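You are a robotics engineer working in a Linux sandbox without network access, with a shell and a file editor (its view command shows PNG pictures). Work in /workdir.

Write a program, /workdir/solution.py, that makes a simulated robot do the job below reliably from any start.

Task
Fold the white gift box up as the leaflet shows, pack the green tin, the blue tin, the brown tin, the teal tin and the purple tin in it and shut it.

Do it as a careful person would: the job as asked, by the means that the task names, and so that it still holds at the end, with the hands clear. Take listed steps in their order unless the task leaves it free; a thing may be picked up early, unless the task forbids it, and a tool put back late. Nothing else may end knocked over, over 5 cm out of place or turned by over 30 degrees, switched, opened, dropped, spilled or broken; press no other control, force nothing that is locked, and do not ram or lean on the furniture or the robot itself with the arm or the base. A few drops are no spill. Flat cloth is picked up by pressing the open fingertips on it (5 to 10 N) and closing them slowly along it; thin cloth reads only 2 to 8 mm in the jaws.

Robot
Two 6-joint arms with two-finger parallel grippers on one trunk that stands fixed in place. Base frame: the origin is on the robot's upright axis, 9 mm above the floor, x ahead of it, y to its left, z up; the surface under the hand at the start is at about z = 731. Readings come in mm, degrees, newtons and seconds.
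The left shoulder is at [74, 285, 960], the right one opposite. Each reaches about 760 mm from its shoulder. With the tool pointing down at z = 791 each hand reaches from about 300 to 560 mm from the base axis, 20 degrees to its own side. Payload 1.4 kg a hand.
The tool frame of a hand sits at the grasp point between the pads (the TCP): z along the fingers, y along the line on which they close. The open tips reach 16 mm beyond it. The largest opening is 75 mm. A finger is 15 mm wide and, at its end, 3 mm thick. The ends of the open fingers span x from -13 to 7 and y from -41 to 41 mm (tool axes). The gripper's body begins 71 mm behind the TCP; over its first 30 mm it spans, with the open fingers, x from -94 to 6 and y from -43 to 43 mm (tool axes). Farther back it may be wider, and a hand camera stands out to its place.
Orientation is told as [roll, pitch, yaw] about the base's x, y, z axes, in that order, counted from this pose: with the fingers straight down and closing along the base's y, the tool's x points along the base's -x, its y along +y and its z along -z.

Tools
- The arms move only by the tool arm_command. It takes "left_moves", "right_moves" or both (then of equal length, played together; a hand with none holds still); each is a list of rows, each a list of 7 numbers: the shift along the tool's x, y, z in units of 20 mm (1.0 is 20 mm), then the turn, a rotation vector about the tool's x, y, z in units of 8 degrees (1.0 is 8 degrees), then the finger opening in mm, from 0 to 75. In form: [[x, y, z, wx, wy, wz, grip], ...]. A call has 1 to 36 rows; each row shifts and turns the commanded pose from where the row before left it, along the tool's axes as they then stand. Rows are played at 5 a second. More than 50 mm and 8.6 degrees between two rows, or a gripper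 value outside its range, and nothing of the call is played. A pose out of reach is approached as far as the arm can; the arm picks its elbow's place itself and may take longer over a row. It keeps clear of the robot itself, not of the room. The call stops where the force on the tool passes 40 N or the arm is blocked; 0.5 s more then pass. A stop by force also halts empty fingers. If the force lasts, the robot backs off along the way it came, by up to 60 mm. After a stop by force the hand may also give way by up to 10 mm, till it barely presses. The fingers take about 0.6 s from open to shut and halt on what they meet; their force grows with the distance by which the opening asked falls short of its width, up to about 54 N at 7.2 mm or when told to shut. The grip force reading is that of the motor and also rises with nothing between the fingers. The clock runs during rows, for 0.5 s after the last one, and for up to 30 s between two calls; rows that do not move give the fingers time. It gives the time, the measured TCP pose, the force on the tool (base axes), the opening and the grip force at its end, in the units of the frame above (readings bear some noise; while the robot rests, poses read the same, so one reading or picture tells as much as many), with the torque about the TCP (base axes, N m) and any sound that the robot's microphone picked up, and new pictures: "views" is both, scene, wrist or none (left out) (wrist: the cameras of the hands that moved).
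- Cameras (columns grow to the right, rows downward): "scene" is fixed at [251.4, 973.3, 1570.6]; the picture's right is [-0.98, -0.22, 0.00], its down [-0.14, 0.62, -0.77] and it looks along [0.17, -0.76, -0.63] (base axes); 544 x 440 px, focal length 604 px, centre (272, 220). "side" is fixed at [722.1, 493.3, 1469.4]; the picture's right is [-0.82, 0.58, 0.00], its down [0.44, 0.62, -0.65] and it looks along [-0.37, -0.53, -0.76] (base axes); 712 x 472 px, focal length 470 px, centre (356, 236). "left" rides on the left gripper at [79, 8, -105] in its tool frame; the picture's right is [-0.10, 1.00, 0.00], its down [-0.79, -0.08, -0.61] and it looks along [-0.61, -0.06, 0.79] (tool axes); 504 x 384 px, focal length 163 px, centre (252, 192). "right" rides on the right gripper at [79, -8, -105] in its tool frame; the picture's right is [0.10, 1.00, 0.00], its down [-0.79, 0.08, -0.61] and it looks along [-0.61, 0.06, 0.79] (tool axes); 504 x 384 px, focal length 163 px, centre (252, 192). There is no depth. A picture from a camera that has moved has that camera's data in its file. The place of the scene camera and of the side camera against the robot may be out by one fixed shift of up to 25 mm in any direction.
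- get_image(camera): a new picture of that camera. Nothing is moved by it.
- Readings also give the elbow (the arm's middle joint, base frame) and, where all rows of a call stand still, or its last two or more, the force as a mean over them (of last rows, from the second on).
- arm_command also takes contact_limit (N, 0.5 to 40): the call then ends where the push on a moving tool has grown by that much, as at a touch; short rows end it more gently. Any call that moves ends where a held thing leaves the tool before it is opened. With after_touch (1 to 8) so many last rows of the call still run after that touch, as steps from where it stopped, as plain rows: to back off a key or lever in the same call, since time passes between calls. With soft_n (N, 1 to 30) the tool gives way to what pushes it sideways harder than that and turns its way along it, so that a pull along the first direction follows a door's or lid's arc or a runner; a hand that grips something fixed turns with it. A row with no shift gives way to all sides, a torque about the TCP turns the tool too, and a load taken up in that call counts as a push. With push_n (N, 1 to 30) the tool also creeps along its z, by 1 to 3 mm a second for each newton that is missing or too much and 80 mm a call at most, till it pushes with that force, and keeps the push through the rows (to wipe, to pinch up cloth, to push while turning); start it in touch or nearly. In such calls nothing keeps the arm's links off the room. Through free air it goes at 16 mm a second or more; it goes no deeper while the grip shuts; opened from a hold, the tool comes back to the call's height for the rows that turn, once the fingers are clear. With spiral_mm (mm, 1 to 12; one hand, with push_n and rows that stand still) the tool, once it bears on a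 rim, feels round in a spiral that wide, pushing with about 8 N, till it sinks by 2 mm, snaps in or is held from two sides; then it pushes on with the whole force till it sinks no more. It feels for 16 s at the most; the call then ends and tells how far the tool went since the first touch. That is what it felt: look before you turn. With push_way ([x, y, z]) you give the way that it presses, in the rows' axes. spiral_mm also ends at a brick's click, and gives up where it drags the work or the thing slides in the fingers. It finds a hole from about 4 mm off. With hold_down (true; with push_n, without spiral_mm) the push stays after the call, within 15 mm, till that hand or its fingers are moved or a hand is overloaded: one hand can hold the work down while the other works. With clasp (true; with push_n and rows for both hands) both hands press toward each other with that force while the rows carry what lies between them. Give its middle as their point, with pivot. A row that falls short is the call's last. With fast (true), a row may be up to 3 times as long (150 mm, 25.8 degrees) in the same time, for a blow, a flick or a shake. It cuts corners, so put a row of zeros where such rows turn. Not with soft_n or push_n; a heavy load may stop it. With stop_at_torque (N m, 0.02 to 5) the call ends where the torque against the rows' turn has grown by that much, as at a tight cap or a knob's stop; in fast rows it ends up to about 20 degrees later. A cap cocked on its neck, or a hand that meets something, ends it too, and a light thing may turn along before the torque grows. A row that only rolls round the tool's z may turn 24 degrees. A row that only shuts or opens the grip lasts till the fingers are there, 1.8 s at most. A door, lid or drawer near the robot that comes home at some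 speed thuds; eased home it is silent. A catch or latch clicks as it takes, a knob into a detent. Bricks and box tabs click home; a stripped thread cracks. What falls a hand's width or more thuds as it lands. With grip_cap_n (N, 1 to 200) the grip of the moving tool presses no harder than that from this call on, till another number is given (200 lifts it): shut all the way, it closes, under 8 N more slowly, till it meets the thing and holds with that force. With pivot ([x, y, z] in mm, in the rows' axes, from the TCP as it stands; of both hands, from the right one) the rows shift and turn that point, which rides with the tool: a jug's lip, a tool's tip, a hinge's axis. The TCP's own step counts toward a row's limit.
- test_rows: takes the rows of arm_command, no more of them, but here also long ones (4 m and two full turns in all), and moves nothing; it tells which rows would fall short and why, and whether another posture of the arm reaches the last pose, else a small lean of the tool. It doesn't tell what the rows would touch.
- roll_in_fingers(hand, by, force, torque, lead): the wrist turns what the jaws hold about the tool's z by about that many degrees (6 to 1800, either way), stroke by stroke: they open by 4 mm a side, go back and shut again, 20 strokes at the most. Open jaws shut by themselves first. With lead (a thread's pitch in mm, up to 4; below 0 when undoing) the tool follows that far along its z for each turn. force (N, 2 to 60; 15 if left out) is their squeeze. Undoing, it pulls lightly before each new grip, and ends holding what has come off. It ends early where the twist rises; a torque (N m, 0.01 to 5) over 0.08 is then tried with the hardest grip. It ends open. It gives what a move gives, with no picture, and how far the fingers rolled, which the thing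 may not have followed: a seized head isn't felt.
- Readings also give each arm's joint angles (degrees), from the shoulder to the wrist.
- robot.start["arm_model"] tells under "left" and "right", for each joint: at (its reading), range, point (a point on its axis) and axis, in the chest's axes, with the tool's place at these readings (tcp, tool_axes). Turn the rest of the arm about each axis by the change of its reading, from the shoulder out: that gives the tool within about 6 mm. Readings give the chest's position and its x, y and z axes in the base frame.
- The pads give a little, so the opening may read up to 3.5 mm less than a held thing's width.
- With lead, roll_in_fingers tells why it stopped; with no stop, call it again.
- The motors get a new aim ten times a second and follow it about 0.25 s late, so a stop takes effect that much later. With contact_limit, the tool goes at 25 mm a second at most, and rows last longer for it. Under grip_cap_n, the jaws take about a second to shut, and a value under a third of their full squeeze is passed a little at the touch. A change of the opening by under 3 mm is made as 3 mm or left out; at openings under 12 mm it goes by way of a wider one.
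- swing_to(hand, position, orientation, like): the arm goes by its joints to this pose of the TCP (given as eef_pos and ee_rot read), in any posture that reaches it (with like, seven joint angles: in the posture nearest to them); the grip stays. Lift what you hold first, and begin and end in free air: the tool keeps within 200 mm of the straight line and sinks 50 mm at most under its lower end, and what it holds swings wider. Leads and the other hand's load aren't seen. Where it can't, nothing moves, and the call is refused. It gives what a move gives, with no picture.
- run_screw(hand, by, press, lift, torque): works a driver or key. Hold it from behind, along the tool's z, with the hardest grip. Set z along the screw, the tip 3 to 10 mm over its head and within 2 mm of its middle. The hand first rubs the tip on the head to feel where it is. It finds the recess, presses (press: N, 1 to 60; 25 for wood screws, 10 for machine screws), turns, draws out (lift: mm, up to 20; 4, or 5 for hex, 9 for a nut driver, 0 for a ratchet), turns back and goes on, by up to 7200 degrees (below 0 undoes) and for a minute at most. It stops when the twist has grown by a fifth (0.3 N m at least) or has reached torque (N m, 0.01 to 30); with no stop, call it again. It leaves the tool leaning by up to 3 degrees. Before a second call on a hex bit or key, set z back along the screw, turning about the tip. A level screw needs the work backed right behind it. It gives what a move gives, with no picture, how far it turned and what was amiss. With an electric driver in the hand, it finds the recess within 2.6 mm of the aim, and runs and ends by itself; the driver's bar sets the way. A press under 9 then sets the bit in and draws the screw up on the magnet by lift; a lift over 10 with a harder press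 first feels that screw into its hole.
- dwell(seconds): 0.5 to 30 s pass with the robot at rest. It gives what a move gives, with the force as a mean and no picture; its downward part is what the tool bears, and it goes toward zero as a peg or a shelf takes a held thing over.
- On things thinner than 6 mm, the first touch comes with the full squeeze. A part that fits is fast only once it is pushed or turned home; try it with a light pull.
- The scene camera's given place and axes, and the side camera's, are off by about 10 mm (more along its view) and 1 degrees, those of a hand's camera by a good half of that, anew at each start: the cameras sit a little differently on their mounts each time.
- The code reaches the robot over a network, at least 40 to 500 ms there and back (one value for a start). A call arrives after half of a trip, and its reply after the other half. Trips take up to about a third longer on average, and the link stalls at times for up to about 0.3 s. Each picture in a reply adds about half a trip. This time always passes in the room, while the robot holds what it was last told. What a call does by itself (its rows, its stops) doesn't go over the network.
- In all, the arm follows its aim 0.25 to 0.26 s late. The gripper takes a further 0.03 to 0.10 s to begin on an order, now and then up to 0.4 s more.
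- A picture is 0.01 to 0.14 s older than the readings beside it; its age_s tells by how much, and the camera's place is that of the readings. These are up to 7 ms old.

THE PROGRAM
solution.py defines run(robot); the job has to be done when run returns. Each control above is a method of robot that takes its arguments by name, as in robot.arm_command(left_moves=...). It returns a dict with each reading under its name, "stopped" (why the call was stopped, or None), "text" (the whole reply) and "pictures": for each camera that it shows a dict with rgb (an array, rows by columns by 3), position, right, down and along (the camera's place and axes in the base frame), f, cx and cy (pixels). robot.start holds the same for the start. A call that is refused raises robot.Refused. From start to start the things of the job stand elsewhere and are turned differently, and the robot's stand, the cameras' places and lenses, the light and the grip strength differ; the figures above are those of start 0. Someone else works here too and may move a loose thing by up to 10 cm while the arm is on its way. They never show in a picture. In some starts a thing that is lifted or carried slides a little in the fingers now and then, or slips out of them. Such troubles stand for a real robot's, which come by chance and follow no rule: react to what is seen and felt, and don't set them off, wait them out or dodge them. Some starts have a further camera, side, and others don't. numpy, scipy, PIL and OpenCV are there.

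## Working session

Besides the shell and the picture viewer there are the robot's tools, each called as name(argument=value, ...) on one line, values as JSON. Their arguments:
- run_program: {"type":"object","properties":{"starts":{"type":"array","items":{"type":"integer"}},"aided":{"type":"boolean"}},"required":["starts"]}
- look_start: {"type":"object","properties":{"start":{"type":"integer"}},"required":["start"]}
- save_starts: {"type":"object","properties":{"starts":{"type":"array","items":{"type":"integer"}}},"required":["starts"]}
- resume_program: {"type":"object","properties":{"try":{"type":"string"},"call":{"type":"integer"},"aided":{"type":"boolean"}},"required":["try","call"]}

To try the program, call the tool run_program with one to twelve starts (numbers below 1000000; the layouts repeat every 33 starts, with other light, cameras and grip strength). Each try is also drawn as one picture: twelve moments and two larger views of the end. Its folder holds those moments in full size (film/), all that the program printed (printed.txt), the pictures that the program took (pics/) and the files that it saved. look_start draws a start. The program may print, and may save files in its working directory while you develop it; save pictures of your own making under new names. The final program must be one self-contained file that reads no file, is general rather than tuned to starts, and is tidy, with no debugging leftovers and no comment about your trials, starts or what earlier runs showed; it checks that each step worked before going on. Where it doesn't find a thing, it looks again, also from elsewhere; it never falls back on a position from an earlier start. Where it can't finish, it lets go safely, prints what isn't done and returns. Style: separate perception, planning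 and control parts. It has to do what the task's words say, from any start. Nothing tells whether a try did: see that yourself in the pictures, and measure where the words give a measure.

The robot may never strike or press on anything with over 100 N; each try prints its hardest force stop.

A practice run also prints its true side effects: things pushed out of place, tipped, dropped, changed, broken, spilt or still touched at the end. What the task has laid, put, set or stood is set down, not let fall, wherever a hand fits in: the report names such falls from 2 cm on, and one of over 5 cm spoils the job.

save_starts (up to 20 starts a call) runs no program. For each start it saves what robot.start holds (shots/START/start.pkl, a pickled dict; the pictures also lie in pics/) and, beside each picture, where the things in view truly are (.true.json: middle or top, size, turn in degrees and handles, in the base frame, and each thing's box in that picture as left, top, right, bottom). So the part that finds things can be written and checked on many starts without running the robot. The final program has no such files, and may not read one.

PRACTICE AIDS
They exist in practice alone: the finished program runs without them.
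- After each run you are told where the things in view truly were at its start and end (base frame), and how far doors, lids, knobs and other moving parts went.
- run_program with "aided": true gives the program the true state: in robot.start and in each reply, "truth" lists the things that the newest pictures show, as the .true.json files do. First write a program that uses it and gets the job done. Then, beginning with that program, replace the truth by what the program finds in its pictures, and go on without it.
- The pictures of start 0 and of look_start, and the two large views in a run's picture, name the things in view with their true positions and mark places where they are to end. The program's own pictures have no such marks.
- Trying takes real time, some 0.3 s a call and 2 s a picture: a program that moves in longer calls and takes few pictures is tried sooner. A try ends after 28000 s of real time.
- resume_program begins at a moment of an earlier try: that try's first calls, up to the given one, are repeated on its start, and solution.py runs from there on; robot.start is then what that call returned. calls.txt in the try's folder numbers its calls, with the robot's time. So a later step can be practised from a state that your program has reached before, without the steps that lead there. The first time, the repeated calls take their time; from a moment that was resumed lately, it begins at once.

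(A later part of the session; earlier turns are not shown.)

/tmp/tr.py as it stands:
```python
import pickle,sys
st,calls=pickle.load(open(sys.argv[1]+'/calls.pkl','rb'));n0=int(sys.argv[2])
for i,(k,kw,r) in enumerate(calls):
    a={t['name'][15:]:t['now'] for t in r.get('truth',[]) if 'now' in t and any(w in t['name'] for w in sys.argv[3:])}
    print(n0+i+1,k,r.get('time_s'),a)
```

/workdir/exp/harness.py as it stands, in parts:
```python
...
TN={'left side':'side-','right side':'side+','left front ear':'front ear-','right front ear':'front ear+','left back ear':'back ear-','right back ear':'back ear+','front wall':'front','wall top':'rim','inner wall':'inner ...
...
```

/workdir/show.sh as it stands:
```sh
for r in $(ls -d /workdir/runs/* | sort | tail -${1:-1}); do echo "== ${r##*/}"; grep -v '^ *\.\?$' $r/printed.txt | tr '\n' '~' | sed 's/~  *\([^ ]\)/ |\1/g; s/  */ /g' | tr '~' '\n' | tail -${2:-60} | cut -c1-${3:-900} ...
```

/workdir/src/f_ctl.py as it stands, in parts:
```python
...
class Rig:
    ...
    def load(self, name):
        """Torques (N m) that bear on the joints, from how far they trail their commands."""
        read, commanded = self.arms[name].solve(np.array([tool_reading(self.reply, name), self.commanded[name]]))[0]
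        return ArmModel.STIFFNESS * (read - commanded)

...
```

run_program(starts=[5,2,1], aided=true)

```text
start 5: the program ran to its end; ended at 588 s after 461 calls; force stops 0; side effects: none; picture: runs/070_start5/film.png
truly, at the start (base frame, mm): white gift box middle [378.0, 47.0, 739.0], turned -2.0 degrees; tin middle [264.0, -175.0, 750.0], turned 125.0 degrees; white gift box inside top [378.0, 49.0, 740.0], turned -2.0 degrees; tin middle [385.0, -234.0, 750.0], turned 14.0 degrees; tin middle [685.0, -129.0, 750.0], turned 140.0 degrees; tin middle [490.0, -208.0, 750.0], turned -169.0 degrees; tin middle [610.0, -216.0, 750.0], turned -102.0 degrees; white gift box left side middle [265.0, 51.0, 739.0], turned to 0.0 degrees (shut 90.0, open 0.0); white gift box left front ear middle [262.0, -69.0, 739.0], turned to 0.0 degrees (shut 90.0, open 0.0); white gift box left back ear middle [269.0, 169.0, 739.0], turned to 0.0 degrees (shut 90.0, open 0.0); white gift box front wall middle [375.0, -71.0, 739.0], turned to -0.0 degrees (shut 90.0, open 0.0); white gift box inner wall middle [373.0, -120.0, 739.0], turned to 0.0 degrees (shut 90.0, open 0.0); white gift box wall top middle [374.0, -96.0, 739.0], turned to 0.0 degrees (shut 90.0, open 0.0); white gift box back wall middle [382.0, 166.0, 739.0], turned to -0.0 degrees (shut 90.0, open 0.0); white gift box right side middle [491.0, 44.0, 739.0], turned to 0.0 degrees (shut 90.0, open 0.0); driftwood stick middle [289.0, -392.0, 746.0], turned -97.0 degrees
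truly, at the end (base frame, mm): white gift box middle [376.0, 44.0, 739.0], turned -4.0 degrees; tin middle [264.0, -175.0, 750.0], turned 125.0 degrees; white gift box inside top [376.0, 46.0, 740.0], turned -4.0 degrees; tin middle [385.0, -234.0, 750.0], turned 14.0 degrees; tin middle [685.0, -129.0, 750.0], turned 140.0 degrees; tin middle [490.0, -208.0, 750.0], turned -169.0 degrees; tin middle [610.0, -216.0, 750.0], turned -102.0 degrees; driftwood stick middle [289.0, -392.0, 746.0], turned -97.0 degrees; driftwood stick middle [347.0, -411.0, 746.0], turned -96.0 degrees; driftwood stick middle [409.0, -390.0, 746.0], turned -92.0 degrees; white gift box lid flap middle [399.0, 383.0, 739.0], turned to 0.0 degrees (shut 90.0, open 0.0); white gift box left lid wing middle [289.0, 285.0, 739.0], turned to 1.3 degrees (shut 90.0, open 0.0); driftwood stick middle [467.0, -428.0, 746.0], turned -100.0 degrees; white gift box lid middle [392.0, 275.0, 739.0], turned to -0.2 degrees (shut 90.0, open 0.0); drag knob middle [327.0, 603.0, 747.0], turned -94.0 degrees; new spool middle [426.0, 596.0, 757.0], turned 176.0 degrees
truly, parts that move: white gift box left side turns from 90 (shut) to 0 (open) degrees: 0 at the start, -0.1 to 52 on the way, 11.7 at the end; white gift box left front ear turns from 90 (shut) to 0 (open) degrees: 0 at the start, 0 to 1.7 on the way, 1.1 at the end; white gift box left back ear turns from 90 (shut) to 0 (open) degrees: 0 at the start, 0 to 0.3 on the way, 0.3 at the end; white gift box front wall turns from 90 (shut) to 0 (open) degrees: -0 at the start, -0 to 2.7 on the way, 0.6 at the end; white gift box inner wall turns from 90 (shut) to 0 (open) degrees: 0 at the start, 0 to 0 on the way, -0 at the end; white gift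 box wall top turns from 90 (shut) to 0 (open) degrees: 0 at the start, 0 to 0 on the way, -0 at the end; white gift box back wall turns from 90 (shut) to 0 (open) degrees: -0 at the start, -0 to 12 on the way, 0.2 at the end; white gift box right side turns from 90 (shut) to 0 (open) degrees: 0 at the start, 0 to 137.2 on the way, 81.5 at the end
                                                                                                                                                                                                                                                                                                                                                                                                                                                                                                                                                                                                                                                                                                                                                                                                                                                                                                                                                                                                                                                                                                                                                                                                                                                                                                                                                                                                                                                                                                                                                                                                                                                                                                                                                                                                                                                                                                                                                                                                                                                                                                                                  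                                                                                                                                                                                                                                                                                                                                                                                                                                                                .

start 2: the program ran to its end; ended at 638 s after 505 calls; force stops 0; side effects: none; picture: runs/070_start2/film.png
truly, at the start (base frame, mm): white gift box middle [355.0, 39.0, 744.0], turned -1.0 degrees; tin middle [436.0, -219.0, 756.0], turned 89.0 degrees; white gift box inside top [355.0, 41.0, 746.0], turned -1.0 degrees; tin middle [262.0, -205.0, 756.0], turned -22.0 degrees; tin middle [545.0, -143.0, 756.0], turned -175.0 degrees; tin middle [643.0, -70.0, 756.0], turned 123.0 degrees; tin middle [559.0, -45.0, 756.0], turned 105.0 degrees; white gift box inner wall middle [353.0, -128.0, 744.0], turned to 0.0 degrees (shut 90.0, open 0.0); white gift box wall top middle [353.0, -104.0, 744.0], turned to 0.0 degrees (shut 90.0, open 0.0); white gift box front wall middle [353.0, -79.0, 744.0], turned to -0.0 degrees (shut 90.0, open 0.0); white gift box left side middle [242.0, 41.0, 744.0], turned to 0.0 degrees (shut 90.0, open 0.0); white gift box left front ear middle [240.0, -79.0, 744.0], turned to -0.0 degrees (shut 90.0, open 0.0); white gift box left back ear middle [244.0, 159.0, 744.0], turned to 0.0 degrees (shut 90.0, open 0.0); driftwood stick middle [407.0, -373.0, 751.0], turned -88.0 degrees; driftwood stick middle [287.0, -383.0, 751.0], turned -93.0 degrees; white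 gift box right front ear middle [466.0, -83.0, 744.0], turned to -0.0 degrees (shut 90.0, open 0.0)
truly, at the end (base frame, mm): white gift box middle [360.0, 52.0, 744.0], turned 1.0 degrees; tin middle [436.0, -219.0, 756.0], turned 89.0 degrees; white gift box inside top [360.0, 54.0, 746.0], turned 1.0 degrees; tin middle [262.0, -205.0, 756.0], turned -22.0 degrees; tin middle [545.0, -143.0, 756.0], turned -175.0 degrees; tin middle [643.0, -70.0, 756.0], turned 123.0 degrees; tin middle [559.0, -45.0, 756.0], turned 105.0 degrees; driftwood stick middle [347.0, -398.0, 751.0], turned -92.0 degrees; driftwood stick middle [287.0, -383.0, 751.0], turned -93.0 degrees; white gift box lid flap middle [351.0, 392.0, 744.0], turned to 0.0 degrees (shut 90.0, open 0.0); driftwood stick middle [407.0, -373.0, 751.0], turned -88.0 degrees; driftwood stick middle [467.0, -409.0, 751.0], turned -96.0 degrees; white gift box lid middle [354.0, 284.0, 744.0], turned to -0.0 degrees (shut 90.0, open 0.0); white gift box left lid wing middle [250.0, 284.0, 745.0], turned to 1.3 degrees (shut 90.0, open 0.0); white gift box right lid wing middle [457.0, 289.0, 744.0], turned to 1.3 degrees (shut 90.0, open 0.0); new spool middle [366.0, 612.0, 763.0], turned 180.0 degrees
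truly, parts that move: white gift box inner wall turns from 90 (shut) to 0 (open) degrees: 0 at the start, 0 to 0.1 on the way, 0.1 at the end; white gift box wall top turns from 90 (shut) to 0 (open) degrees: 0 at the start, -0.1 to 0 on the way, -0.1 at the end; white gift box front wall turns from 90 (shut) to 0 (open) degrees: -0 at the start, -0 to 2.8 on the way, 0.1 at the end; white gift box left side turns from 90 (shut) to 0 (open) degrees: 0 at the start, -0.1 to 45.6 on the way, 11.5 at the end; white gift box left front ear turns from 90 (shut) to 0 (open) degrees: -0 at the start, -0 to 0.9 on the way, 0.9 at the end; white gift box left back ear turns from 90 (shut) to 0 (open) degrees: 0 at the start, 0 to 0.1 on the way, 0.1 at the end; white gift box right front ear turns from 90 (shut) to 0 (open) degrees: -0 at the start, -1.6 to 0.6 on the way, -1.3 at the end; white gift box lid turns from 90 (shut) to 0 (open) degrees: 0 at the start, -0.1 to 0 on the way, -0 at the end
                                                                                                                                                                                                                                                                                                                                                                                                                                                                                                                                                                                                                                                                                                                                                                                                                                                                                                                                                                                                                                                                                                                                                                                                                                                                                                                                                                                                                                               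                                                                                                                                                                                                                                                                                                                                                                                                                                                                                                                                                                                                                                                                                                                                                                                                                                                                                                                                                                                                                                                                                                                                                   .

start 1: the program ran to its end; ended at 658 s after 473 calls; force stops 0; side effects: none; picture: runs/070_start1/film.png
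truly, at the start (base frame, mm): white gift box middle [359.0, 98.0, 733.0], turned -25.0 degrees; tin middle [361.0, -276.0, 744.0], turned -158.0 degrees; white gift box inside top [360.0, 100.0, 734.0], turned -25.0 degrees; tin middle [504.0, -196.0, 744.0], turned -7.0 degrees; tin middle [434.0, -183.0, 744.0], turned 6.0 degrees; tin middle [253.0, -122.0, 744.0], turned -104.0 degrees; tin middle [656.0, -226.0, 744.0], turned -135.0 degrees; white gift box front wall middle [309.0, -8.0, 733.0], turned to -0.0 degrees (shut 90.0, open 0.0); white gift box left front ear middle [206.0, 38.0, 733.0], turned to -0.0 degrees (shut 90.0, open 0.0); white gift box wall top middle [298.0, -31.0, 733.0], turned to 0.0 degrees (shut 90.0, open 0.0); white gift box inner wall middle [287.0, -53.0, 733.0], turned to 0.0 degrees (shut 90.0, open 0.0); white gift box left side middle [257.0, 147.0, 733.0], turned to 0.0 degrees (shut 90.0, open 0.0); white gift box right front ear middle [410.0, -59.0, 733.0], turned to 0.0 degrees (shut 90.0, open 0.0); white gift box right side middle [462.0, 50.0, 733.0], turned to 0.0 degrees (shut 90.0, open 0.0); white gift box back wall middle [410.0, 205.0, 733.0], turned to 0.0 degrees (shut 90.0, open 0.0); white gift box left back ear middle [308.0, 253.0, 733.0], turned to 0.0 degrees (shut 90.0, open 0.0)
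truly, at the end (base frame, mm): white gift box middle [358.0, 101.0, 733.0], turned -26.0 degrees; tin middle [361.0, -276.0, 744.0], turned -158.0 degrees; white gift box inside top [359.0, 102.0, 734.0], turned -26.0 degrees; tin middle [504.0, -196.0, 744.0], turned -7.0 degrees; tin middle [434.0, -183.0, 744.0], turned 6.0 degrees; tin middle [253.0, -122.0, 744.0], turned -104.0 degrees; tin middle [656.0, -226.0, 744.0], turned -135.0 degrees; white gift box left lid wing middle [366.0, 357.0, 734.0], turned to 1.4 degrees (shut 90.0, open 0.0); driftwood stick middle [271.0, -465.0, 740.0], turned -96.0 degrees; driftwood stick middle [391.0, -461.0, 740.0], turned -91.0 degrees; driftwood stick middle [330.0, -483.0, 740.0], turned -95.0 degrees; new spool middle [396.0, 525.0, 751.0], turned 177.0 degrees; drag knob middle [296.0, 530.0, 741.0], turned -93.0 degrees; white gift box left back ear middle [308.0, 255.0, 738.0], turned to 0.7 degrees (shut 90.0, open 0.0); white gift box lid middle [458.0, 309.0, 733.0], turned to -1.7 degrees (shut 90.0, open 0.0); driftwood stick middle [449.0, -499.0, 740.0], turned -99.0 degrees
truly, parts that move: white gift box front wall turns from 90 (shut) to 0 (open) degrees: -0 at the start, -0 to 1.3 on the way, 0.7 at the end; white gift box left front ear turns from 90 (shut) to 0 (open) degrees: -0 at the start, -0 to 0.2 on the way, 0.2 at the end; white gift box wall top turns from 90 (shut) to 0 (open) degrees: 0 at the start, 0 to 0 on the way, -0 at the end; white gift box inner wall turns from 90 (shut) to 0 (open) degrees: 0 at the start, 0 to 0 on the way, -0 at the end; white gift box left side turns from 90 (shut) to 0 (open) degrees: 0 at the start, 0 to 47.6 on the way, 13.3 at the end; white gift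 box right front ear turns from 90 (shut) to 0 (open) degrees: 0 at the start, -10.2 to 0 on the way, -1.1 at the end; white gift box right side turns from 90 (shut) to 0 (open) degrees: 0 at the start, 0 to 138.9 on the way, 82.3 at the end; white gift box back wall turns from 90 (shut) to 0 (open) degrees: 0 at the start, 0 to 16.5 on the way, 1.4 at the end
                                                                                                                                                                                                                                                                                                                                                                                                                                                                                                                                                                                                                                                                                                                                                                                                                                                                                                                                                                                                                                                                                                                                                                                                                                                                                                                                                                                                                                                                                                                                                                                                                                                                                                                                                                                                                                                                                                                                                                                                                                                                                                                     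                                                                                                                                                                                                                                                                                                                                                                                                                                                                             .
```

```bash
cd /workdir && ./show.sh 3
```

```text
== 070_start1
 survey #20 box[353 102 728 -25] err[-6 4 -3 0] |tins br[429 -179]e6 gr[359 -274]e3 bl[500 -190]e7 pu[651 -223]e6 te[250 -120]e4
0 loosening side+ #20 |r[110 30](120,35,0) #23 -0.2 |l[-143 60](90,-0,-6) #30 0.3 |check #57 box[351 104 730 -25] err[-8 5 -1 0] side+=7/8 side-=0/1
1 loosening side- #57 |l[-110 60](90,-0,0) #60 -0.3 |r[146 30](90,30,6) #67 0.7
loosening side-: there is nothing between the fingers |check #91 box[350 105 731 -25] err[-8 6 -0 0] side+=73/72 side-=-0/-0 |r[-110 30](120,20,0) #94 2.4 |l[117 30](90,-0,6) #101 |check #127 box[350 106 731 -25] err[-9 5 0 1] side+=76/72 side-=10/15
2 raising side+ #127 |l[-78 30](90,-0,0) #130 -0.4 |r[115 -30](90,42,6) #137 |check #215 box[350 107 732 -25] err[-9 7 1 1] side+=74/72 |r[-78 -30](120,-0,0) #218 1.5 |l[116 30](90,-0,6) #225 |check #305 box[350 109 732 -25] err[-9 8 1 1] side+=84/82 |r[-78 -30](120,-0,0) #308 1.6 |l[109 0](-90,30,-6) #315 |check #383 box[350 109 733 -25] err[-9 9 2 1] side+=67/66 |l[-78 60](90,-0,0) #386 -0.2 |r[121 30](90,42,6) #393 |check #473 box[349 110 732 -24] err[-9 9 1 2] side+=84/82
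Not done from raising side+ on: the fold doesn't hold
END 653s cpu 86s calls 473 views 60 every row is in reach
== 070_start2
 survey #20 box[360 38 738 -1] err[5 -1 -5 0] |tins br[549 -144]e4 gr[444 -222]e8 bl[267 -206]e5 pu[562 -45]e3 te[657 -78]e16
0 loosening side+ #20 |r[110 0](90,48,0) #23 1.6 |l[-143 60](-78,-0,6) #30 1.8 |check #57 box[358 38 740 -1] err[2 -1 -3 0] side+=1/-0 side-=2/0 |goal [378 63 7] [] |r[0 -165](90,-0,0) #63 1.6 -0.7 |moved #75 box[370 54 741 4] err[1 -1 -2 -0] |l[110 -30](-60,35,0) #78 0.5 |r[-143 -60](78,30,-6) #85 2.8 |check #112 box[369 55 742 4] err[0 -0 -1 -0] side+=2/0 side-=-0/-0 |r[110 -60](90,35,0) #115 0.6 |l[-143 -30](-90,30,6) #122 2.8 |check #149 box[369 55 742 4] err[1 0 -1 -0] side+=14/12 side-=-1/1
1 loosening side- #149 |l[-110 -30](-90,-0,0) #152 1.4 |r[145 -30](90,42,6) #159 -1.2 |check #187 box[368 55 742 4] err[-0 0 -1 0] side+=56/52 side-=9/12
2 raising side+ #187 |l[-78 0](-90,48,0) #190 -1.0 |r[128 -60](90,42,6) #197 |check #271 box[360 52 741 2] err[1 -0 -2 1] side+=81/80 |r[-78 30](90,-0,0) #274 2.0 |l[111 0](-78,15,-6) other arm=1 #281 |check #349 box[360 51 741 2] err[1 -1 -2 1] side+=72/72 |r[-78 0](60,20,0) #352 1.1 |l[118 60](90,-0,6) #361 |check #427 box[359 52 741 2] err[0 -0 -2 -0] side+=81/80 |r[-78 -60](120,35,0) #430 -0.1 |l[111 0](-90,42,-6) #439 |check #505 box[360 52 741 2] err[-0 0 -2 1] side+=65/64
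Not done from raising side+ on: the fold doesn't hold
END 710s cpu 165s calls 505 views 74 every row is in reach
== 070_start5
 survey #20 box[388 46 733 -2] err[10 -1 -4 0] |tins te[502 -210]e12 pu[621 -218]e12 bl[396 -235]e11 gr[273 -176]e10 br[697 -130]e12
0 loosening side+ #20 |r[110 30](90,35,0) #23 2.0 |l[-143 60](-90,30,6) #30 2.4 |check #57 box[387 45 736 -1] err[5 -2 -1 -0] side+=10/12 side-=-2/0
1 loosening side- #57 |r[-110 -30](90,-0,0) #60 1.3 |l[146 0](-90,30,-6) #69 0.0 |check #97 box[387 46 737 -1] err[5 -1 -0 -0] side+=49/48 side-=7/10 |l[-110 -60](-90,-0,0) #100 1.0 |r[132 -60](90,30,6) #107 |check #133 box[388 43 738 -2] err[5 -2 1 -0] side+=51/48 side-=13/18
2 raising side+ #133 |l[-78 0](-90,48,0) #136 -1.4 |r[131 -60](90,42,6) #143 |check #217 box[380 41 737 -4] err[5 -3 0 -0] side+=82/79 |r[-78 0](90,35,0) #220 1.0 |l[110 60](90,-0,6) #227 |check #289 box[379 42 737 -4] err[5 -2 -0 -0] side+=83/81 |r[-78 0](120,-0,0) #292 1.8 |l[109 60](-90,42,-6) #299 |check #371 box[378 43 737 -4] err[2 -2 0 -0] side+=64/65 |l[-78 60](60,-0,0) #374 0.8 |r[123 0](90,42,6) #381 |check #461 box[378 43 737 -4] err[2 -1 0 -0] side+=82/82
Not done from raising side+ on: the fold doesn't hold
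END 637s cpu 85s calls 461 views 61 every row is in reach
```

```bash
cd /workdir && cat tr.py ts.py; python3 ts.py 070_start5 143 461 side+
```

```text
exec(open('/workdir/dev.py').read())
h=open('/workdir/exp/harness.py').read();exec(h[:h.index('class Spy')])
d=sorted(glob.glob(f'/workdir/runs/{sys.argv[1]}*'))[0];C=pickle.load(open(d+'/calls.pkl','rb'));a,b=map(int,sys.argv[2:4]);ang={};shown={};B=np.eye(4);bt=''
for n,k,kw,r in C:
    for t in r.get('truth',[]):
        if t['name']=='white gift box': B=pose(turn(EZ,t['yaw']),[*t['centre'][:2],t['foot_top_z'][0]]) if t['tilt']<3 else B;bt=f0([*t['centre'],t['yaw'],t['tilt']])
        elif 'now' in t and t['name'][15:] in TN: ang[TN[t['name'][15:]]]=t['now']
    ch={k:v for k,v in ang.items() if abs(v-shown.get(k,0))>1.5};shown.update(ch)
    if a<=n<=b and k!='get_image':
        print(n,k[:3],len(kw.get('left_moves') or kw.get('right_moves') or []),*[f"{x[0]}{f0(apply(inverse(B)@tool_reading(r,x),TIPS))}F{f0(B[:3,:3].T@r[x+'_contact_force'])}g{r[x+'_finger_gap']:.0f}" for x in HANDS if x+'_moves' in kw],bt,*[f'{k}={v:.0f}' for k,v in ch.items()])
import pickle,sys,glob
h=open('/workdir/exp/harness.py').read();exec(h[h.index('TN='):h.index('def f0')])
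C=pickle.load(open(sorted(glob.glob(f'/workdir/runs/{sys.argv[1]}*'))[0]+'/calls.pkl','rb'));a,b=map(int,sys.argv[2:4])
for name in sys.argv[4:]:
    last=-9;o=[]
    for n,k,kw,r in C:
        for t in r.get('truth',[]):
            if a<=n<=b and TN.get(t['name'][15:])==name and abs(t['now']-last)>.9: last=t['now'];o.append(f"{n}:{last:.0f}")
    print(name,*o)
side+ 143:48 145:88 147:87 149:85 151:83 153:85 159:83 161:87 171:89 173:90 175:92 177:93 181:94 183:98 185:106 187:123 189:124 191:132 193:134 197:136 203:134 206:79 229:135 233:131 235:128 237:129 241:117 243:107 245:112 249:124 257:132 259:135 269:136 278:81 360:65 383:117 385:110 387:105 389:94 391:114 395:111 397:103 399:106 407:112 409:113 415:130 419:127 421:125 423:133 427:132 429:130 431:135 443:136 450:82
```

```bash
cd /workdir && python3 tr.py 070_start5 141 208 | awk 'NR<8 || NR%3==0'; echo; python3 tr.py 070_start5 225 280 | awk 'NR<4 || NR%4==0'; echo;  python3 tr.py 070_start5 297 362 | awk 'NR<4 || NR%4==0'
```

```text
142 arm 25 r[105 -51 81]F[-3 -0 0]g51 [383 45 739 -2 0]
145 arm 12 l[-54 -3 4]F[-1 -0 17]g20 r[74 -46 38]F[1 -4 -0]g37 [381 46 739 -2 0] side+=88
147 arm 1 r[75 -46 38]F[8 1 -3]g37 [381 46 739 -2 0]
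149 arm 1 r[77 -46 38]F[2 -1 -1]g36 [381 46 739 -2 0] side+=85
151 arm 1 r[78 -46 39]F[3 0 -3]g36 [381 46 739 -2 0]
153 arm 1 l[-51 -2 4]F[-0 -1 16]g20 r[79 -48 37]F[7 1 -2]g30 [380 46 739 -2 0]
155 arm 1 r[80 -48 37]F[6 2 -2]g30 [379 46 739 -2 0]
159 arm 1 r[83 -49 38]F[1 1 -2]g30 [379 45 739 -3 0]
165 arm 1 r[81 -47 39]F[4 -1 1]g25 [375 44 739 -4 0]
171 arm 1 l[-39 -0 4]F[-1 -0 18]g20 r[78 -47 37]F[9 1 1]g25 [375 44 739 -4 0] side+=89
177 arm 1 r[76 -48 36]F[4 -2 2]g25 [375 44 739 -4 0]
183 arm 1 r[73 -47 34]F[6 -0 5]g25 [375 44 739 -4 0] side+=98
189 arm 1 r[62 -47 30]F[3 -2 5]g25 [375 44 739 -4 0]
195 arm 1 l[-42 0 3]F[0 -1 16]g20 r[59 -47 26]F[2 -2 9]g25 [375 44 739 -4 0] front ear+=-2
201 arm 1 r[59 -47 26]F[-1 -2 9]g25 [375 44 739 -4 0]
206 arm 10 l[-57 -2 2]F[0 -1 19]g20 r[100 -49 82]F[-0 -0 -2]g37 [375 44 739 -4 0] side+=79

226 arm 25 l[94 68 76]F[2 -0 1]g30 [374 44 739 -4 0]
229 arm 11 l[47 61 33]F[7 1 0]g26 r[-79 5 4]F[-4 -1 21]g20 [374 44 739 -4 0] side+=135
231 arm 1 l[47 61 34]F[9 -1 -0]g26 [374 44 739 -4 0]
233 arm 1 l[49 62 35]F[7 -1 -1]g26 [374 44 739 -4 0] side+=131
241 arm 1 l[59 69 35]F[-5 0 2]g26 [375 44 739 -4 0] side+=117
249 arm 1 l[58 67 28]F[4 -0 4]g26 r[-81 4 4]F[-2 -0 20]g20 [375 44 739 -4 0] side+=124
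257 arm 1 l[54 67 25]F[7 -2 4]g26 r[-81 4 4]F[-2 -2 21]g20 [375 44 739 -4 0] side+=132
265 arm 1 l[52 67 23]F[0 1 6]g26 [375 44 739 -4 0]
273 arm 1 l[53 66 19]F[-1 2 10]g26 [375 44 739 -4 0]

298 arm 23 l[102 55 82]F[-7 1 0]g29 [374 44 740 -4 1]
301 arm 11 l[19 42 40]F[1 -1 -0]g24 r[-84 8 1]F[-4 -1 22]g20 [374 44 739 -4 0] side-=4
303 arm 1 l[28 47 39]F[-1 -1 -0]g24 [374 44 739 -4 0]
305 arm 1 l[42 56 39]F[-3 -0 -1]g24 [374 44 739 -4 1]
313 arm 1 l[57 55 39]F[-4 1 0]g24 [375 44 739 -4 0]
321 arm 1 l[64 53 38]F[4 1 0]g24 [375 45 739 -4 1]
329 arm 1 l[63 51 36]F[5 -1 -2]g24 [375 45 740 -4 1]
337 arm 1 l[59 53 31]F[4 -1 -2]g24 [375 45 740 -4 1]
345 arm 1 l[53 53 25]F[-0 -0 -1]g24 [376 45 740 -4 1]
353 arm 1 l[50 52 22]F[-0 1 1]g24 [376 45 740 -4 1]
360 arm 10 l[94 53 83]F[-1 -1 -1]g37 r[-87 7 1]F[-0 -0 21]g20 [376 45 740 -4 1] side+=65
```

```bash
cd /workdir && grep -n "def side\|def raise_side\|def sweep" -A32 exp/lib3.py | head -120
```

```text
46:def sweep(d,name,goal,Fn=6.5,more=()):
47-    pn=PANELS[name];th0=d.spy.ang.get(name,15);s=np.sign(pn.hinge[0]);other='side-' if s>0 else 'side+'
48-    opts=sum([pad_options(lambda side:[wall_mark(name,y,side,0,th0,out=7,down=3)]+[wall_mark(name,y,side,0,t,Fn) for t in (th0,90,goal)],pn.axis,6,ALL,y=y) for y in (-60,-30,0,30,60)],[])
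49-    flat=d.spy.ang.get(other,0)<30
50-    c,hc=d.planner().best_pair(opts,hold_options([(-s*(80 if flat else 62),y) for y in (-60,-30,0,30,60)],[{name:90}],['floor',other],gap=20,facings=(-120,-90,-60,60,90,120)),offline);tell(c,hc)
51-    hold(d,hc)
52-    F=lambda *a,**k:wall_mark(name,c.y,c.side,(hc.p[1]-c.y)/200*EY,*a,**k)
53-    d.to(c,F(th0,out=7,up=25))
54-    ths=np.linspace(th0,goal,int((goal-th0)/9)+1)[1:]
55-    both(d,c,hc,[F(th0,out=7,up=u) for u in (12,4,0)]+[F(th0,out=7,down=3),F(th0,1,down=3),F(th0,Fn/2,down=3),F(th0,Fn,down=3)]+[F(t,Fn) for t in ths],'sweep')
56-    for Fn in more:
57-        both(d,c,hc,[F(goal,Fn-2),F(goal,Fn),F(goal,Fn)],'more');d.wait(2)
58-        p=apply(inverse(d.E.box())@d.rig.tool(c.hand),finger_spot(c.side,d.rig.gap(c.hand),4))-pn.hinge;est=np.degrees(np.arctan2(p[2],s*p[0])+1.5/np.hypot(p[0],p[2]));print('   est',round(est),d.spy.ang.get(name))
59-        if d.spy.ang.get(name,0)>148: break
60-    d.wait(10)
61-    both(d,c,hc,[F(t,Fn*max(0,1-k/5)) for k,t in enumerate(np.linspace(goal,goal*.5-5,8))]+[F(goal*.5-5,up=45)],'back',look=True)
62-    d.fake(name,.6*goal-3);d.park(c.hand);unhold(d,hc,False);d.park(hc.hand)
63-
64-def ear_mark(d,name,th,F=0,out=0,up=0,r=39):
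65-    pn=PANELS[name];fr=panel_frames({pn.parent:d.E.angles()[pn.parent],name:th})[name];n=fr[:3,2]
66-    p=apply(fr,pn.hinge+r*np.cross(EZ,pn.axis)-1.5*EZ);p[2]=np.interp(th,(20,70),(10,20))+up
67-    return Mark(p-out*n,(-1,0,FINGER_END),0,F*n,angles={name:th},against=n)
68-def ear_options(d,n,goal,hands=HANDS):
69-    sx,sy=np.sign(PANELS[n].hinge[:2])
70-    att=attitudes(sy*np.r_[45:136:15],(0,-15),(0,),lambda f,p,r:(p/80)**2+((abs(f)-90)/100)**2)
71-    att=(np.concatenate([turn(EY,sx*l)@att[0] for l in (0,15)]),np.r_[att[1]+.3,att[1]])
72-    return [Option(h,[ear_mark(d,n,t,out=8*(t==0)) for t in (0,70,goal)],att,ALL) for h in hands]
73-def ears(d,names,goal=130):
74-    s=np.sign(PANELS[names[0]].hinge[1])
75-    c,hc=d.planner().best_pair(ear_options(d,names[0],goal),hold_options([(0,-s*y) for y in (115,160)],[{}],['floor','front','back','lid','rim','inner'],gap=60,cost=lambda p:abs(p[1])/600));tell(c,hc)
76-    hold(d,hc)
77-    for n in names:
78-        c=d.planner().best(ear_options(d,n,goal,[c.hand]),d.others());tell(c)
```

```bash
cd /workdir && cat > mx.py <<'E'
import pickle,sys,glob
h=open('/workdir/exp/harness.py').read();exec(h[h.index('TN='):h.index('def f0')])
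for d in sorted(glob.glob('runs/*/calls.pkl')):
    try: C=pickle.load(open(d,'rb'))
    except Exception as e: continue
    m={};l={}
    for c in C:
        r=c[-1] if not isinstance(c,dict) else c
        if not isinstance(r,dict): continue
        for t in r.get('truth',[]):
            n=TN.get(t['name'][15:])
            if n: m[n]=max(m.get(n,-99),t['now']);l[n]=t['now']
    o=[f'{n}:{v:.0f}>{l[n]:.0f}' for n,v in m.items() if v>125]
    if o: print(d.split('/')[1],*o)
E
python3 mx.py
```

```text
067_start5 front ear-:144>85 side-:136>77 side+:135>79 front ear+:141>83
068_start1 back ear-:145>86 back ear+:138>82 side-:135>77 front ear-:143>84 side+:135>77 front ear+:135>80
068_start5 back ear-:141>83 back ear+:141>83 front ear-:140>82 rim:145>83 side-:135>77 side+:135>68 front ear+:170>101
070_start1 side+:139>82
070_start2 side+:135>64
070_start5 side+:137>82
```

```bash
cd /workdir && grep -l click runs/*/printed.txt; for f in $(grep -l click runs/*/printed.txt | tail -3); do echo == $f; grep -v '^ *\.\?$' $f | cut -c1-220 | head -30; done
```

```text
runs/045_start5/printed.txt
== runs/045_start5/printed.txt
   plan right fpr [-0 -0 6] at [0 -98 36] cost 0.43 box=3 other arm=18
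   plan left fpr [60 -0 0] at [0 60 3] cost 0.04 box=13
173 hold | l aim[2 64 3] at[3 65 4] F[0 1 28] g39.9/0 [380 47 739 -2 0] 
177 up | r aim[4 -161 64] at[3 -165 60] F[-0 -6 2] g70.6/3 [380 47 739 -2 0] front=30 inner=12 rim=13 side+=84 front ear+=75
178 held | r aim[4 -161 64] at[3 -165 61] F[-0 -6 2] g70.3/2 [380 47 739 -2 0] 
181 down | r aim[4 -201 76] at[4 -197 76] F[-0 0 -0] g70.0/0 [380 47 739 -2 0] front=10 inner=-1 rim=-2 front ear+=72
   plan right fpr [-0 20 0] at [-45 -88 10] cost 1.90 box=9 trunk=2 things=16 other arm=2
185 wall | r aim[-46 -100 74] at[-45 -97 73] F[0 -2 -1] g0.0/43 [380 48 739 -2 0] side-=81 front ear-=88 front=83 inner=6 rim=19 side+=80
186 60 | r aim[-46 -69 63] at[-46 -60 66] F[0 -0 3] g49.5/0 [380 48 739 -2 0] front ear-=100 front=92 inner=14 rim=50
187 90 | r aim[-46 -62 46] at[-44 -57 50] F[-1 -1 8] g55.8/1 [380 48 739 -2 0] inner=42
188 down | r aim[-46 -66 10] at[-45 -61 15] F[-2 -2 8] g36.6/2 [380 48 739 -2 0] side-=86 front ear-=91 front=89 inner=83 rim=57 side+=86
   !! 189 ['stopped in row 5 (right hand): the held thing left the tool; the commanded pose is now the']
189 shut | r aim[-45 -88 12] at[-45 -88 12] F[0 0 0] g9.9/3 [380 48 739 -2 0] side-=88 inner=119 rim=59 side+=88
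190 shut | r aim[-46 -88 10] at[-45 -87 12] F[-0 -1 4] g9.9/4 [380 48 739 -2 0] front ear+=90
   plan left fpr [60 -15 0] at [70 -92 46] cost 2.15 reach=15 other arm=-1
197 touch | l aim[70 -93 50] at[70 -91 49] F[0 -0 -2] g0.0/39 [380 52 739 -2 0] 
198 press | l aim[70 -93 48] at[71 -91 50] F[0 0 5] g0.0/39 [380 52 739 -2 0] 
199 press | l aim[70 -93 48] at[71 -91 50] F[0 -0 11] g0.0/39 [380 52 739 -2 0] 
200 press | l aim[70 -93 48] at[71 -91 48] F[0 -0 17] g0.0/38 [380 52 739 -2 0] front ear-=90 inner=99 rim=81
   !! 201 ['heard: click, click']
201 press | l aim[70 -93 48] at[70 -90 47] F[-0 0 24] g0.0/38 [380 52 739 -2 0] 
202 press | l aim[70 -93 48] at[68 -89 42] F[0 -1 29] g0.0/38 [380 52 739 -2 0] inner=90 rim=90
205 free | l aim[70 -91 100] at[70 -91 97] F[-0 -0 -2] g0.0/39 [380 52 739 -2 0] side-=90 inner=86 rim=94 side+=90
207 off | r aim[-47 -79 75] at[-49 -82 74] F[1 1 -4] g29.7/0 [380 52 739 -2 0] rim=92
CKPT front 209
```

```bash
cd /workdir && grep -v '^ *\.\?$' runs/068_start5/printed.txt | tail -22 | cut -c1-260; cat exp/x1.py
```

```text
    r[0 35](-60,-0,25) #356  2.1
    l[0 366](-0,-0,-6) #360  2.5
  check #372 box[392 198 738 14] err[5 1 1 0] lid=6/5
11 raising the back wall #372
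   !! 377 ['stopped in row 7 (right hand): the arm was blocked (hand on something outside); the commanded pose is now the ']
    r[-45 -20](0,35,25) #375  3.6
raising the back wall: stopped in row 7 (right hand): the arm was blocked (hand on something outside); the commanded pose is now the measured one
  check #384 box[391 197 738 14] err[5 1 1 0] back=-1/-0 lid=7/6
   !! 389 ['stopped in row 7 (right hand): the arm was blocked (hand on something outside); the commanded pose is now the ']
    r[-45 -20](0,35,25) #387  3.2
raising the back wall: stopped in row 7 (right hand): the arm was blocked (hand on something outside); the commanded pose is now the measured one
  check #396 box[394 202 738 14] err[4 0 1 0] back=-1/-0 lid=7/6
   !! 401 ['stopped in row 7 (right hand): the arm was blocked (hand on something outside); the commanded pose is now the ']
    r[-45 -20](0,35,25) #399  2.2
raising the back wall: stopped in row 7 (right hand): the arm was blocked (hand on something outside); the commanded pose is now the measured one
  check #409 box[397 206 738 14] err[4 -2 1 -0] back=-0/-0 lid=7/6
   !! 414 ['stopped in row 7 (right hand): the arm was blocked (hand on something outside); the commanded pose is now the ']
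    r[-45 -20](0,35,25) #412  2.8
raising the back wall: stopped in row 7 (right hand): the arm was blocked (hand on something outside); the commanded pose is now the measured one
  check #421 box[400 212 738 14] err[4 -1 1 -0] back=-0/-0 lid=7/6
Not done from raising the back wall on: the fold doesn't hold
END 1214s cpu 177s calls 421 views 148
def _x(s):
    rig,E=s.rig,s.estimator;step=s.steps[0]
    choice, helper, _ = s.planner().best_pair(*step.strokes(E.angles()));h=choice.hand
    s.approach(helper);s.follow(helper);s.approach(choice);br=rig.aim[helper.hand]
    def tip(m): return apply(inverse(E.box())@rig.tool(h),m.spot)
    for f,p,r,N,D in [(-78,0,6,8.5,4),(-90,0,6,8.5,4),(-90,0,14,8.5,4),(-90,0,0,8.5,4),(-90,25,6,8.5,4),(-90,25,14,8.5,4),(-90,0,6,5,4),(-90,0,6,8.5,1.5)]:
        A=attitude(f,p,r);side=np.sign(-A[0,1])
        M=lambda x,z,n=0,d=0:Mark((x,60,z),finger_spot(side,70,4),70,(n,0,-d),stride=10)
        def go(*ms):
            aims=[m.aim(A).placed(E.box()) for m in ms]
            rig.play({h:aims,helper.hand:[Aim(br.tool,br.gap,br.force-a.force*(1,1,0)/2) for a in aims]});t=tip(ms[-1]);return f'({t[0]:.1f} {t[2]:.1f})'
        try:
            o=[go(*[M(-143,z) for z in (30,18,9,4,0)],M(-143,0,0,D)),go(M(-138,0,1,D),M(-135,0,N/2,D)),go(M(-135,0,N,D)),go(M(-135,0,N,0)),go(M(-135,4,N,0)),go(M(-135,10,N,-.3),M(-135,20,N,-.5))]
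            print(f,p,r,N,D,*o,s.spy.tilt);go(M(-135,3,N*.7),M(-146,3),M(-146,30))
        except Exception as e: print(f,p,r,str(e)[:60]);rig.commanded={n:tool_reading(rig.reply,n) for n in HANDS}
DevJob.run=_x
```

```bash
cd /workdir && python3 tr.py 070_start1 135 208 | awk 'NR<5 || NR%6==0'; echo;  python3 tr.py 070_start1 65 82; echo; python3 tr.py 070_start2 28 50; echo; python3 tr.py 070_start2 83 104;echo; python3 tr.py 070_start2 120 141
```

```text
136 arm 28 r[95 -19 86]F[-2 -4 -0]g34 [359 101 733 -26 0]
139 arm 11 l[-76 32 2]F[-1 3 21]g20 r[25 -8 50]F[-1 2 0]g28 [359 101 733 -26 0] side+=82
141 arm 1 r[32 -14 48]F[-1 -1 1]g28 [359 101 733 -26 0] side+=72
143 arm 1 r[50 -17 47]F[-1 -1 0]g28 [359 101 733 -26 0]
147 arm 1 l[-77 33 2]F[-3 1 22]g20 r[56 -18 44]F[2 0 1]g25 [359 100 733 -26 0]
159 arm 1 r[67 -23 36]F[-1 -2 1]g25 [359 100 733 -26 0]
171 arm 1 l[-76 33 2]F[-2 1 21]g20 r[62 -24 35]F[-2 -4 1]g25 [359 100 733 -26 0]
183 arm 1 r[55 -20 33]F[-0 -0 -0]g25 [359 100 733 -26 0]
195 arm 1 r[51 -24 20]F[0 0 1]g25 [359 100 733 -26 0]
207 arm 27 r[184 -435 240]F[-0 1 -0]g75 [359 100 733 -26 0]

66 arm 28 r[107 42 85]F[-1 -4 0]g65 [359 99 733 -25 0]
69 arm 10 l[-111 64 1]F[2 -0 20]g20 r[109 42 7]F[-2 -4 7]g65 [359 99 733 -25 0]
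71 arm 11 l[-110 64 1]F[-2 2 23]g20 r[102 48 43]F[7 -6 1]g32 [358 99 742 -25 6] back=2 side-=6 side+=25
73 arm 1 r[99 49 43]F[16 2 1]g33 [358 99 741 -25 5] side+=28
75 arm 1 r[61 52 39]F[7 -4 1]g32 [358 99 733 -25 0] back=0 side-=0 side+=102
77 arm 1 r[38 54 39]F[6 -1 4]g32 [358 99 733 -25 0] back ear+=-3 side+=137 front ear+=-3
79 arm 4 l[-111 64 1]F[1 2 20]g20 r[58 39 12]F[-1 -2 0]g0 [358 99 733 -25 0] back ear+=-1 side+=72 front ear+=-1
81 arm 10 r[62 6 70]F[2 5 -1]g16 [358 99 733 -25 0]

29 arm 18 l[-101 62 76]F[2 -1 1]g70 [355 39 744 -1 0]
32 arm 10 l[-110 59 2]F[1 1 9]g70 r[107 6 1]F[-1 -0 20]g20 [355 39 744 -1 0]
34 arm 3 l[-99 58 3]F[-8 3 4]g70 r[97 13 1]F[3 2 22]g20 [355 39 744 -1 0]
35 dwe 0 [355 39 744 -1 0]
37 arm 1 l[-97 58 3]F[-11 3 5]g71 r[75 21 2]F[0 0 23]g20 [355 39 744 -1 0]
38 dwe 0 [355 39 744 -1 0]
40 arm 1 l[-97 58 3]F[-10 3 1]g71 r[76 20 2]F[-1 0 23]g20 [355 39 744 -1 0]
41 dwe 0 [355 39 744 -1 0]
43 arm 19 l[5 34 156]F[-4 3 -1]g70 r[76 18 2]F[-0 0 22]g20 [356 39 744 -1 0]
44 dwe 0 [356 39 744 -1 0]
46 arm 13 l[-113 63 76]F[1 0 -2]g70 r[103 10 1]F[1 1 20]g20 [356 39 744 -1 0]
49 arm 19 l[-30 368 240]F[-0 -1 -1]g75 [356 39 744 -1 0]

84 arm 18 r[-109 -66 77]F[0 -0 1]g70 [369 55 744 4 0]
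87 arm 10 l[106 -37 -1]F[0 -1 20]g20 r[-110 -58 6]F[-1 -3 11]g70 [369 55 744 4 0]
89 arm 3 l[104 -38 -1]F[2 1 19]g20 r[-98 -58 8]F[-4 -0 6]g70 [369 55 744 4 0]
90 dwe 0 [369 55 744 4 0]
92 arm 1 l[103 -39 -1]F[2 2 21]g20 r[-95 -56 9]F[-11 -2 2]g71 [369 55 744 4 0]
93 dwe 0 [369 55 744 4 0]
95 arm 1 l[103 -39 -1]F[3 1 22]g20 r[-47 -44 33]F[0 -1 -0]g70 [369 55 744 4 0]
96 dwe 0 [369 55 744 4 0]
98 arm 19 l[104 -38 -1]F[2 1 22]g20 r[-2 -62 162]F[-4 -2 -2]g70 [369 55 744 4 0]
99 dwe 0 [368 55 744 4 0]
101 arm 13 l[107 -36 -1]F[1 1 22]g20 r[-110 -61 74]F[-0 -1 -2]g70 [368 55 744 4 0]
104 arm 18 r[-64 -417 237]F[1 0 -0]g75 [368 55 744 4 0]

121 arm 23 l[-108 -37 81]F[2 -1 0]g70 [369 55 744 4 0]
124 arm 10 l[-111 -41 7]F[1 0 8]g70 r[103 -52 1]F[-1 -0 21]g20 [369 55 744 4 0]
126 arm 3 l[-98 -40 9]F[-5 1 3]g70 r[100 -50 0]F[0 0 21]g20 [369 55 744 4 0]
127 dwe 0 [369 55 744 4 0]
129 arm 1 l[-95 -40 9]F[-11 2 1]g71 r[100 -50 0]F[3 -1 21]g20 [369 55 744 4 0]
130 dwe 0 [369 55 744 4 0]
132 arm 1 l[-95 -41 9]F[-8 2 1]g71 r[100 -50 0]F[6 0 20]g20 [369 55 744 4 0]
133 dwe 0 [369 55 744 4 0]
135 arm 19 l[-43 -40 152]F[-11 1 1]g71 r[100 -50 0]F[3 -2 22]g20 [389 56 803 4 39] front=3 side-=5 side+=39
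136 dwe 0 [389 56 803 4 39]
138 arm 13 l[-113 -41 75]F[2 -1 -2]g70 r[104 -52 1]F[-1 -0 21]g20 [369 55 751 4 5] side-=1 side+=4
141 arm 18 l[-8 353 238]F[3 0 0]g75 [369 55 751 4 5]
```

```bash
cd /workdir && cat ed.py dr.sh && sed -n 1,200p dry.py
```

```text
import glob,re
def _find(old):
    fs=[f for f in glob.glob('/workdir/src/*.py') if old in open(f).read()]
    assert len(fs)==1 and open(fs[0]).read().count(old)==1,(old,fs)
    return fs[0],open(fs[0]).read()
def sub(old,new):
    f,s=_find(old);open(f,'w').write(s.replace(old,new))
def redef(head,new):
    """replace the def/class that begins with head (incl. indentation) by new"""
    f,s=_find('\n'+head);a=s.index('\n'+head)+1;ind=len(head)-len(head.lstrip())
    m=re.compile(r'\n\n+ {0,%d}\S'%ind).search(s,a);b=m.start() if m else len(s.rstrip('\n'))
    open(f,'w').write(s[:a]+new.strip('\n')+s[b:] if new else s[:a].rstrip('\n')+s[b:])
cd /workdir; export OMP_NUM_THREADS=1 OPENBLAS_NUM_THREADS=1; echo $@ | xargs -n1 -P2 python3 dry.py
exec(open('/workdir/dev.py').read())
import traceback
class Fake:
    Refused=RuntimeError
    def __init__(s,n):
        s.start=pickle.load(open(f'/workdir/shots/{n}/start.pkl','rb'));s.n=s.rows=0
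        s.r={k:v for k,v in s.start.items() if k!='pictures'};s.r.update(text='time_s',stopped=None)
    def arm_command(s,**kw):
        s.r=dict(s.r);s.n+=1;s.rows+=len(kw.get('left_moves') or kw.get('right_moves'))
        for h in HANDS:
            T=tool_reading(s.r,h)
            for row in kw.get(h+'_moves',[]):
                assert np.linalg.norm(row[:3])<=2.5 and np.linalg.norm(row[3:6])<=8.6/8 and 0<=row[6]<=75
                T=T@twist(np.r_[np.multiply(row[:3],20),np.multiply(row[3:6],8)]);s.r[h+'_finger_gap']={0:1,44:49}.get(row[6],row[6])
            s.r[h+'_eef_pos']=T[:3,3];s.r[h+'_ee_rot']=Rotation.from_matrix(T[:3,:3]@np.diag([-1.,1,-1])).as_euler('xyz',degrees=True)
        return s.r
    def test_rows(s,**k): return dict(text='time_s')
    def dwell(s,**k): return s.r
def fpr(c):
    e=Rotation.from_matrix(c.marks[-1].swing@c.attitude@np.diag([-1.,1,-1])).as_euler('ZXY',degrees=True);return f'{c.hand[0]}({e[0]:.0f},{-e[2]:.0f},{e[1]:.0f})'
def tight(c): return ''.join(f' {k}={v:.0f}' for k,v in c.least.items() if v<1)
class Dry(Job):
    def __init__(s,n):
        super().__init__(Fake(n));W=pickle.load(open(f'/workdir/data/W{n}.pkl','rb'));B=Bench.__new__(Bench);B.frame=W['frame'];B.distances=W['distances'].astype('f4')
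        E=s.estimator;b=W['box'];E.reset(E.blocks['place'],[*b[:3,3],azimuth(b[:3,0])],[1,1,1,1]);s.scene.bench=B;s.scene.loose=dict(zip(TIN_HUES,W['tins']));s.scene.follow_tins=lambda v:0;s.out=[];s.pics=0;s.rig.tool=lambda h:s.rig.aim[h].tool
    def survey(s):
        for along in ((190,-200),(40,-340)):
            for hand,offset in zip(HANDS,along): s.look_over(hand,apply(s.estimator.box(),offset*EY))
        s.rest(*HANDS)
    def feel(s,*a): pass
    def look(s,cams,without=()): s.pics+=len(cams);return [None]*len(cams)
    def check(s,step,views): s.pics+=4
    def make_room(s,step):
        b=s.estimator.box();super().make_room(step)
        if not np.allclose(b,s.estimator.box()): s.out.append(f"[{step.label.split()[0][:3]} {next(iter(step.leaves))}>{s.estimator.part('place')[[0,1,3]].round().astype(int)}]")
    def follow(s,c,*a,**k):
        if hasattr(c,'goal') and not any(np.allclose(c.goal,x) for x in TIN_SPOTS): s.out.append(('drag' if c.marks[0].gap<70 else 'park')+f"{apply(s.estimator.box(),c.goal)[:2].round().astype(int)}")
        if min(c.least.values())<-1: s.out.append(f'<{s.doing} {fpr(c)}{tight(c)}>')
        super().follow(c,*a,**k)
def find_tin(E,view,colour,around,reach): return around,1
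if __name__=='__main__':
  for n in map(int,sys.argv[1:]):
    t=time.time();j=Dry(n);j.ATTEMPTS=2;pr=print;print=lambda x:j.out.append('!'+x) if '!'+x not in j.out else 0
    try: j.run();r='OK'
    except Trouble as e: r=f'FAIL {j.doing}: {e} @'+'>'.join(f.name for f in traceback.extract_tb(e.__traceback__)[2:])
    except Exception: r=traceback.format_exc()[-500:]
    print=pr;print(n,r,f'{time.time()-t:.0f}s',*j.out,flush=True)
    pickle.dump((j.estimator.state,j.scene.loose,j.scene.packed),open(f'/tmp/end{n}.pkl','wb'))
```

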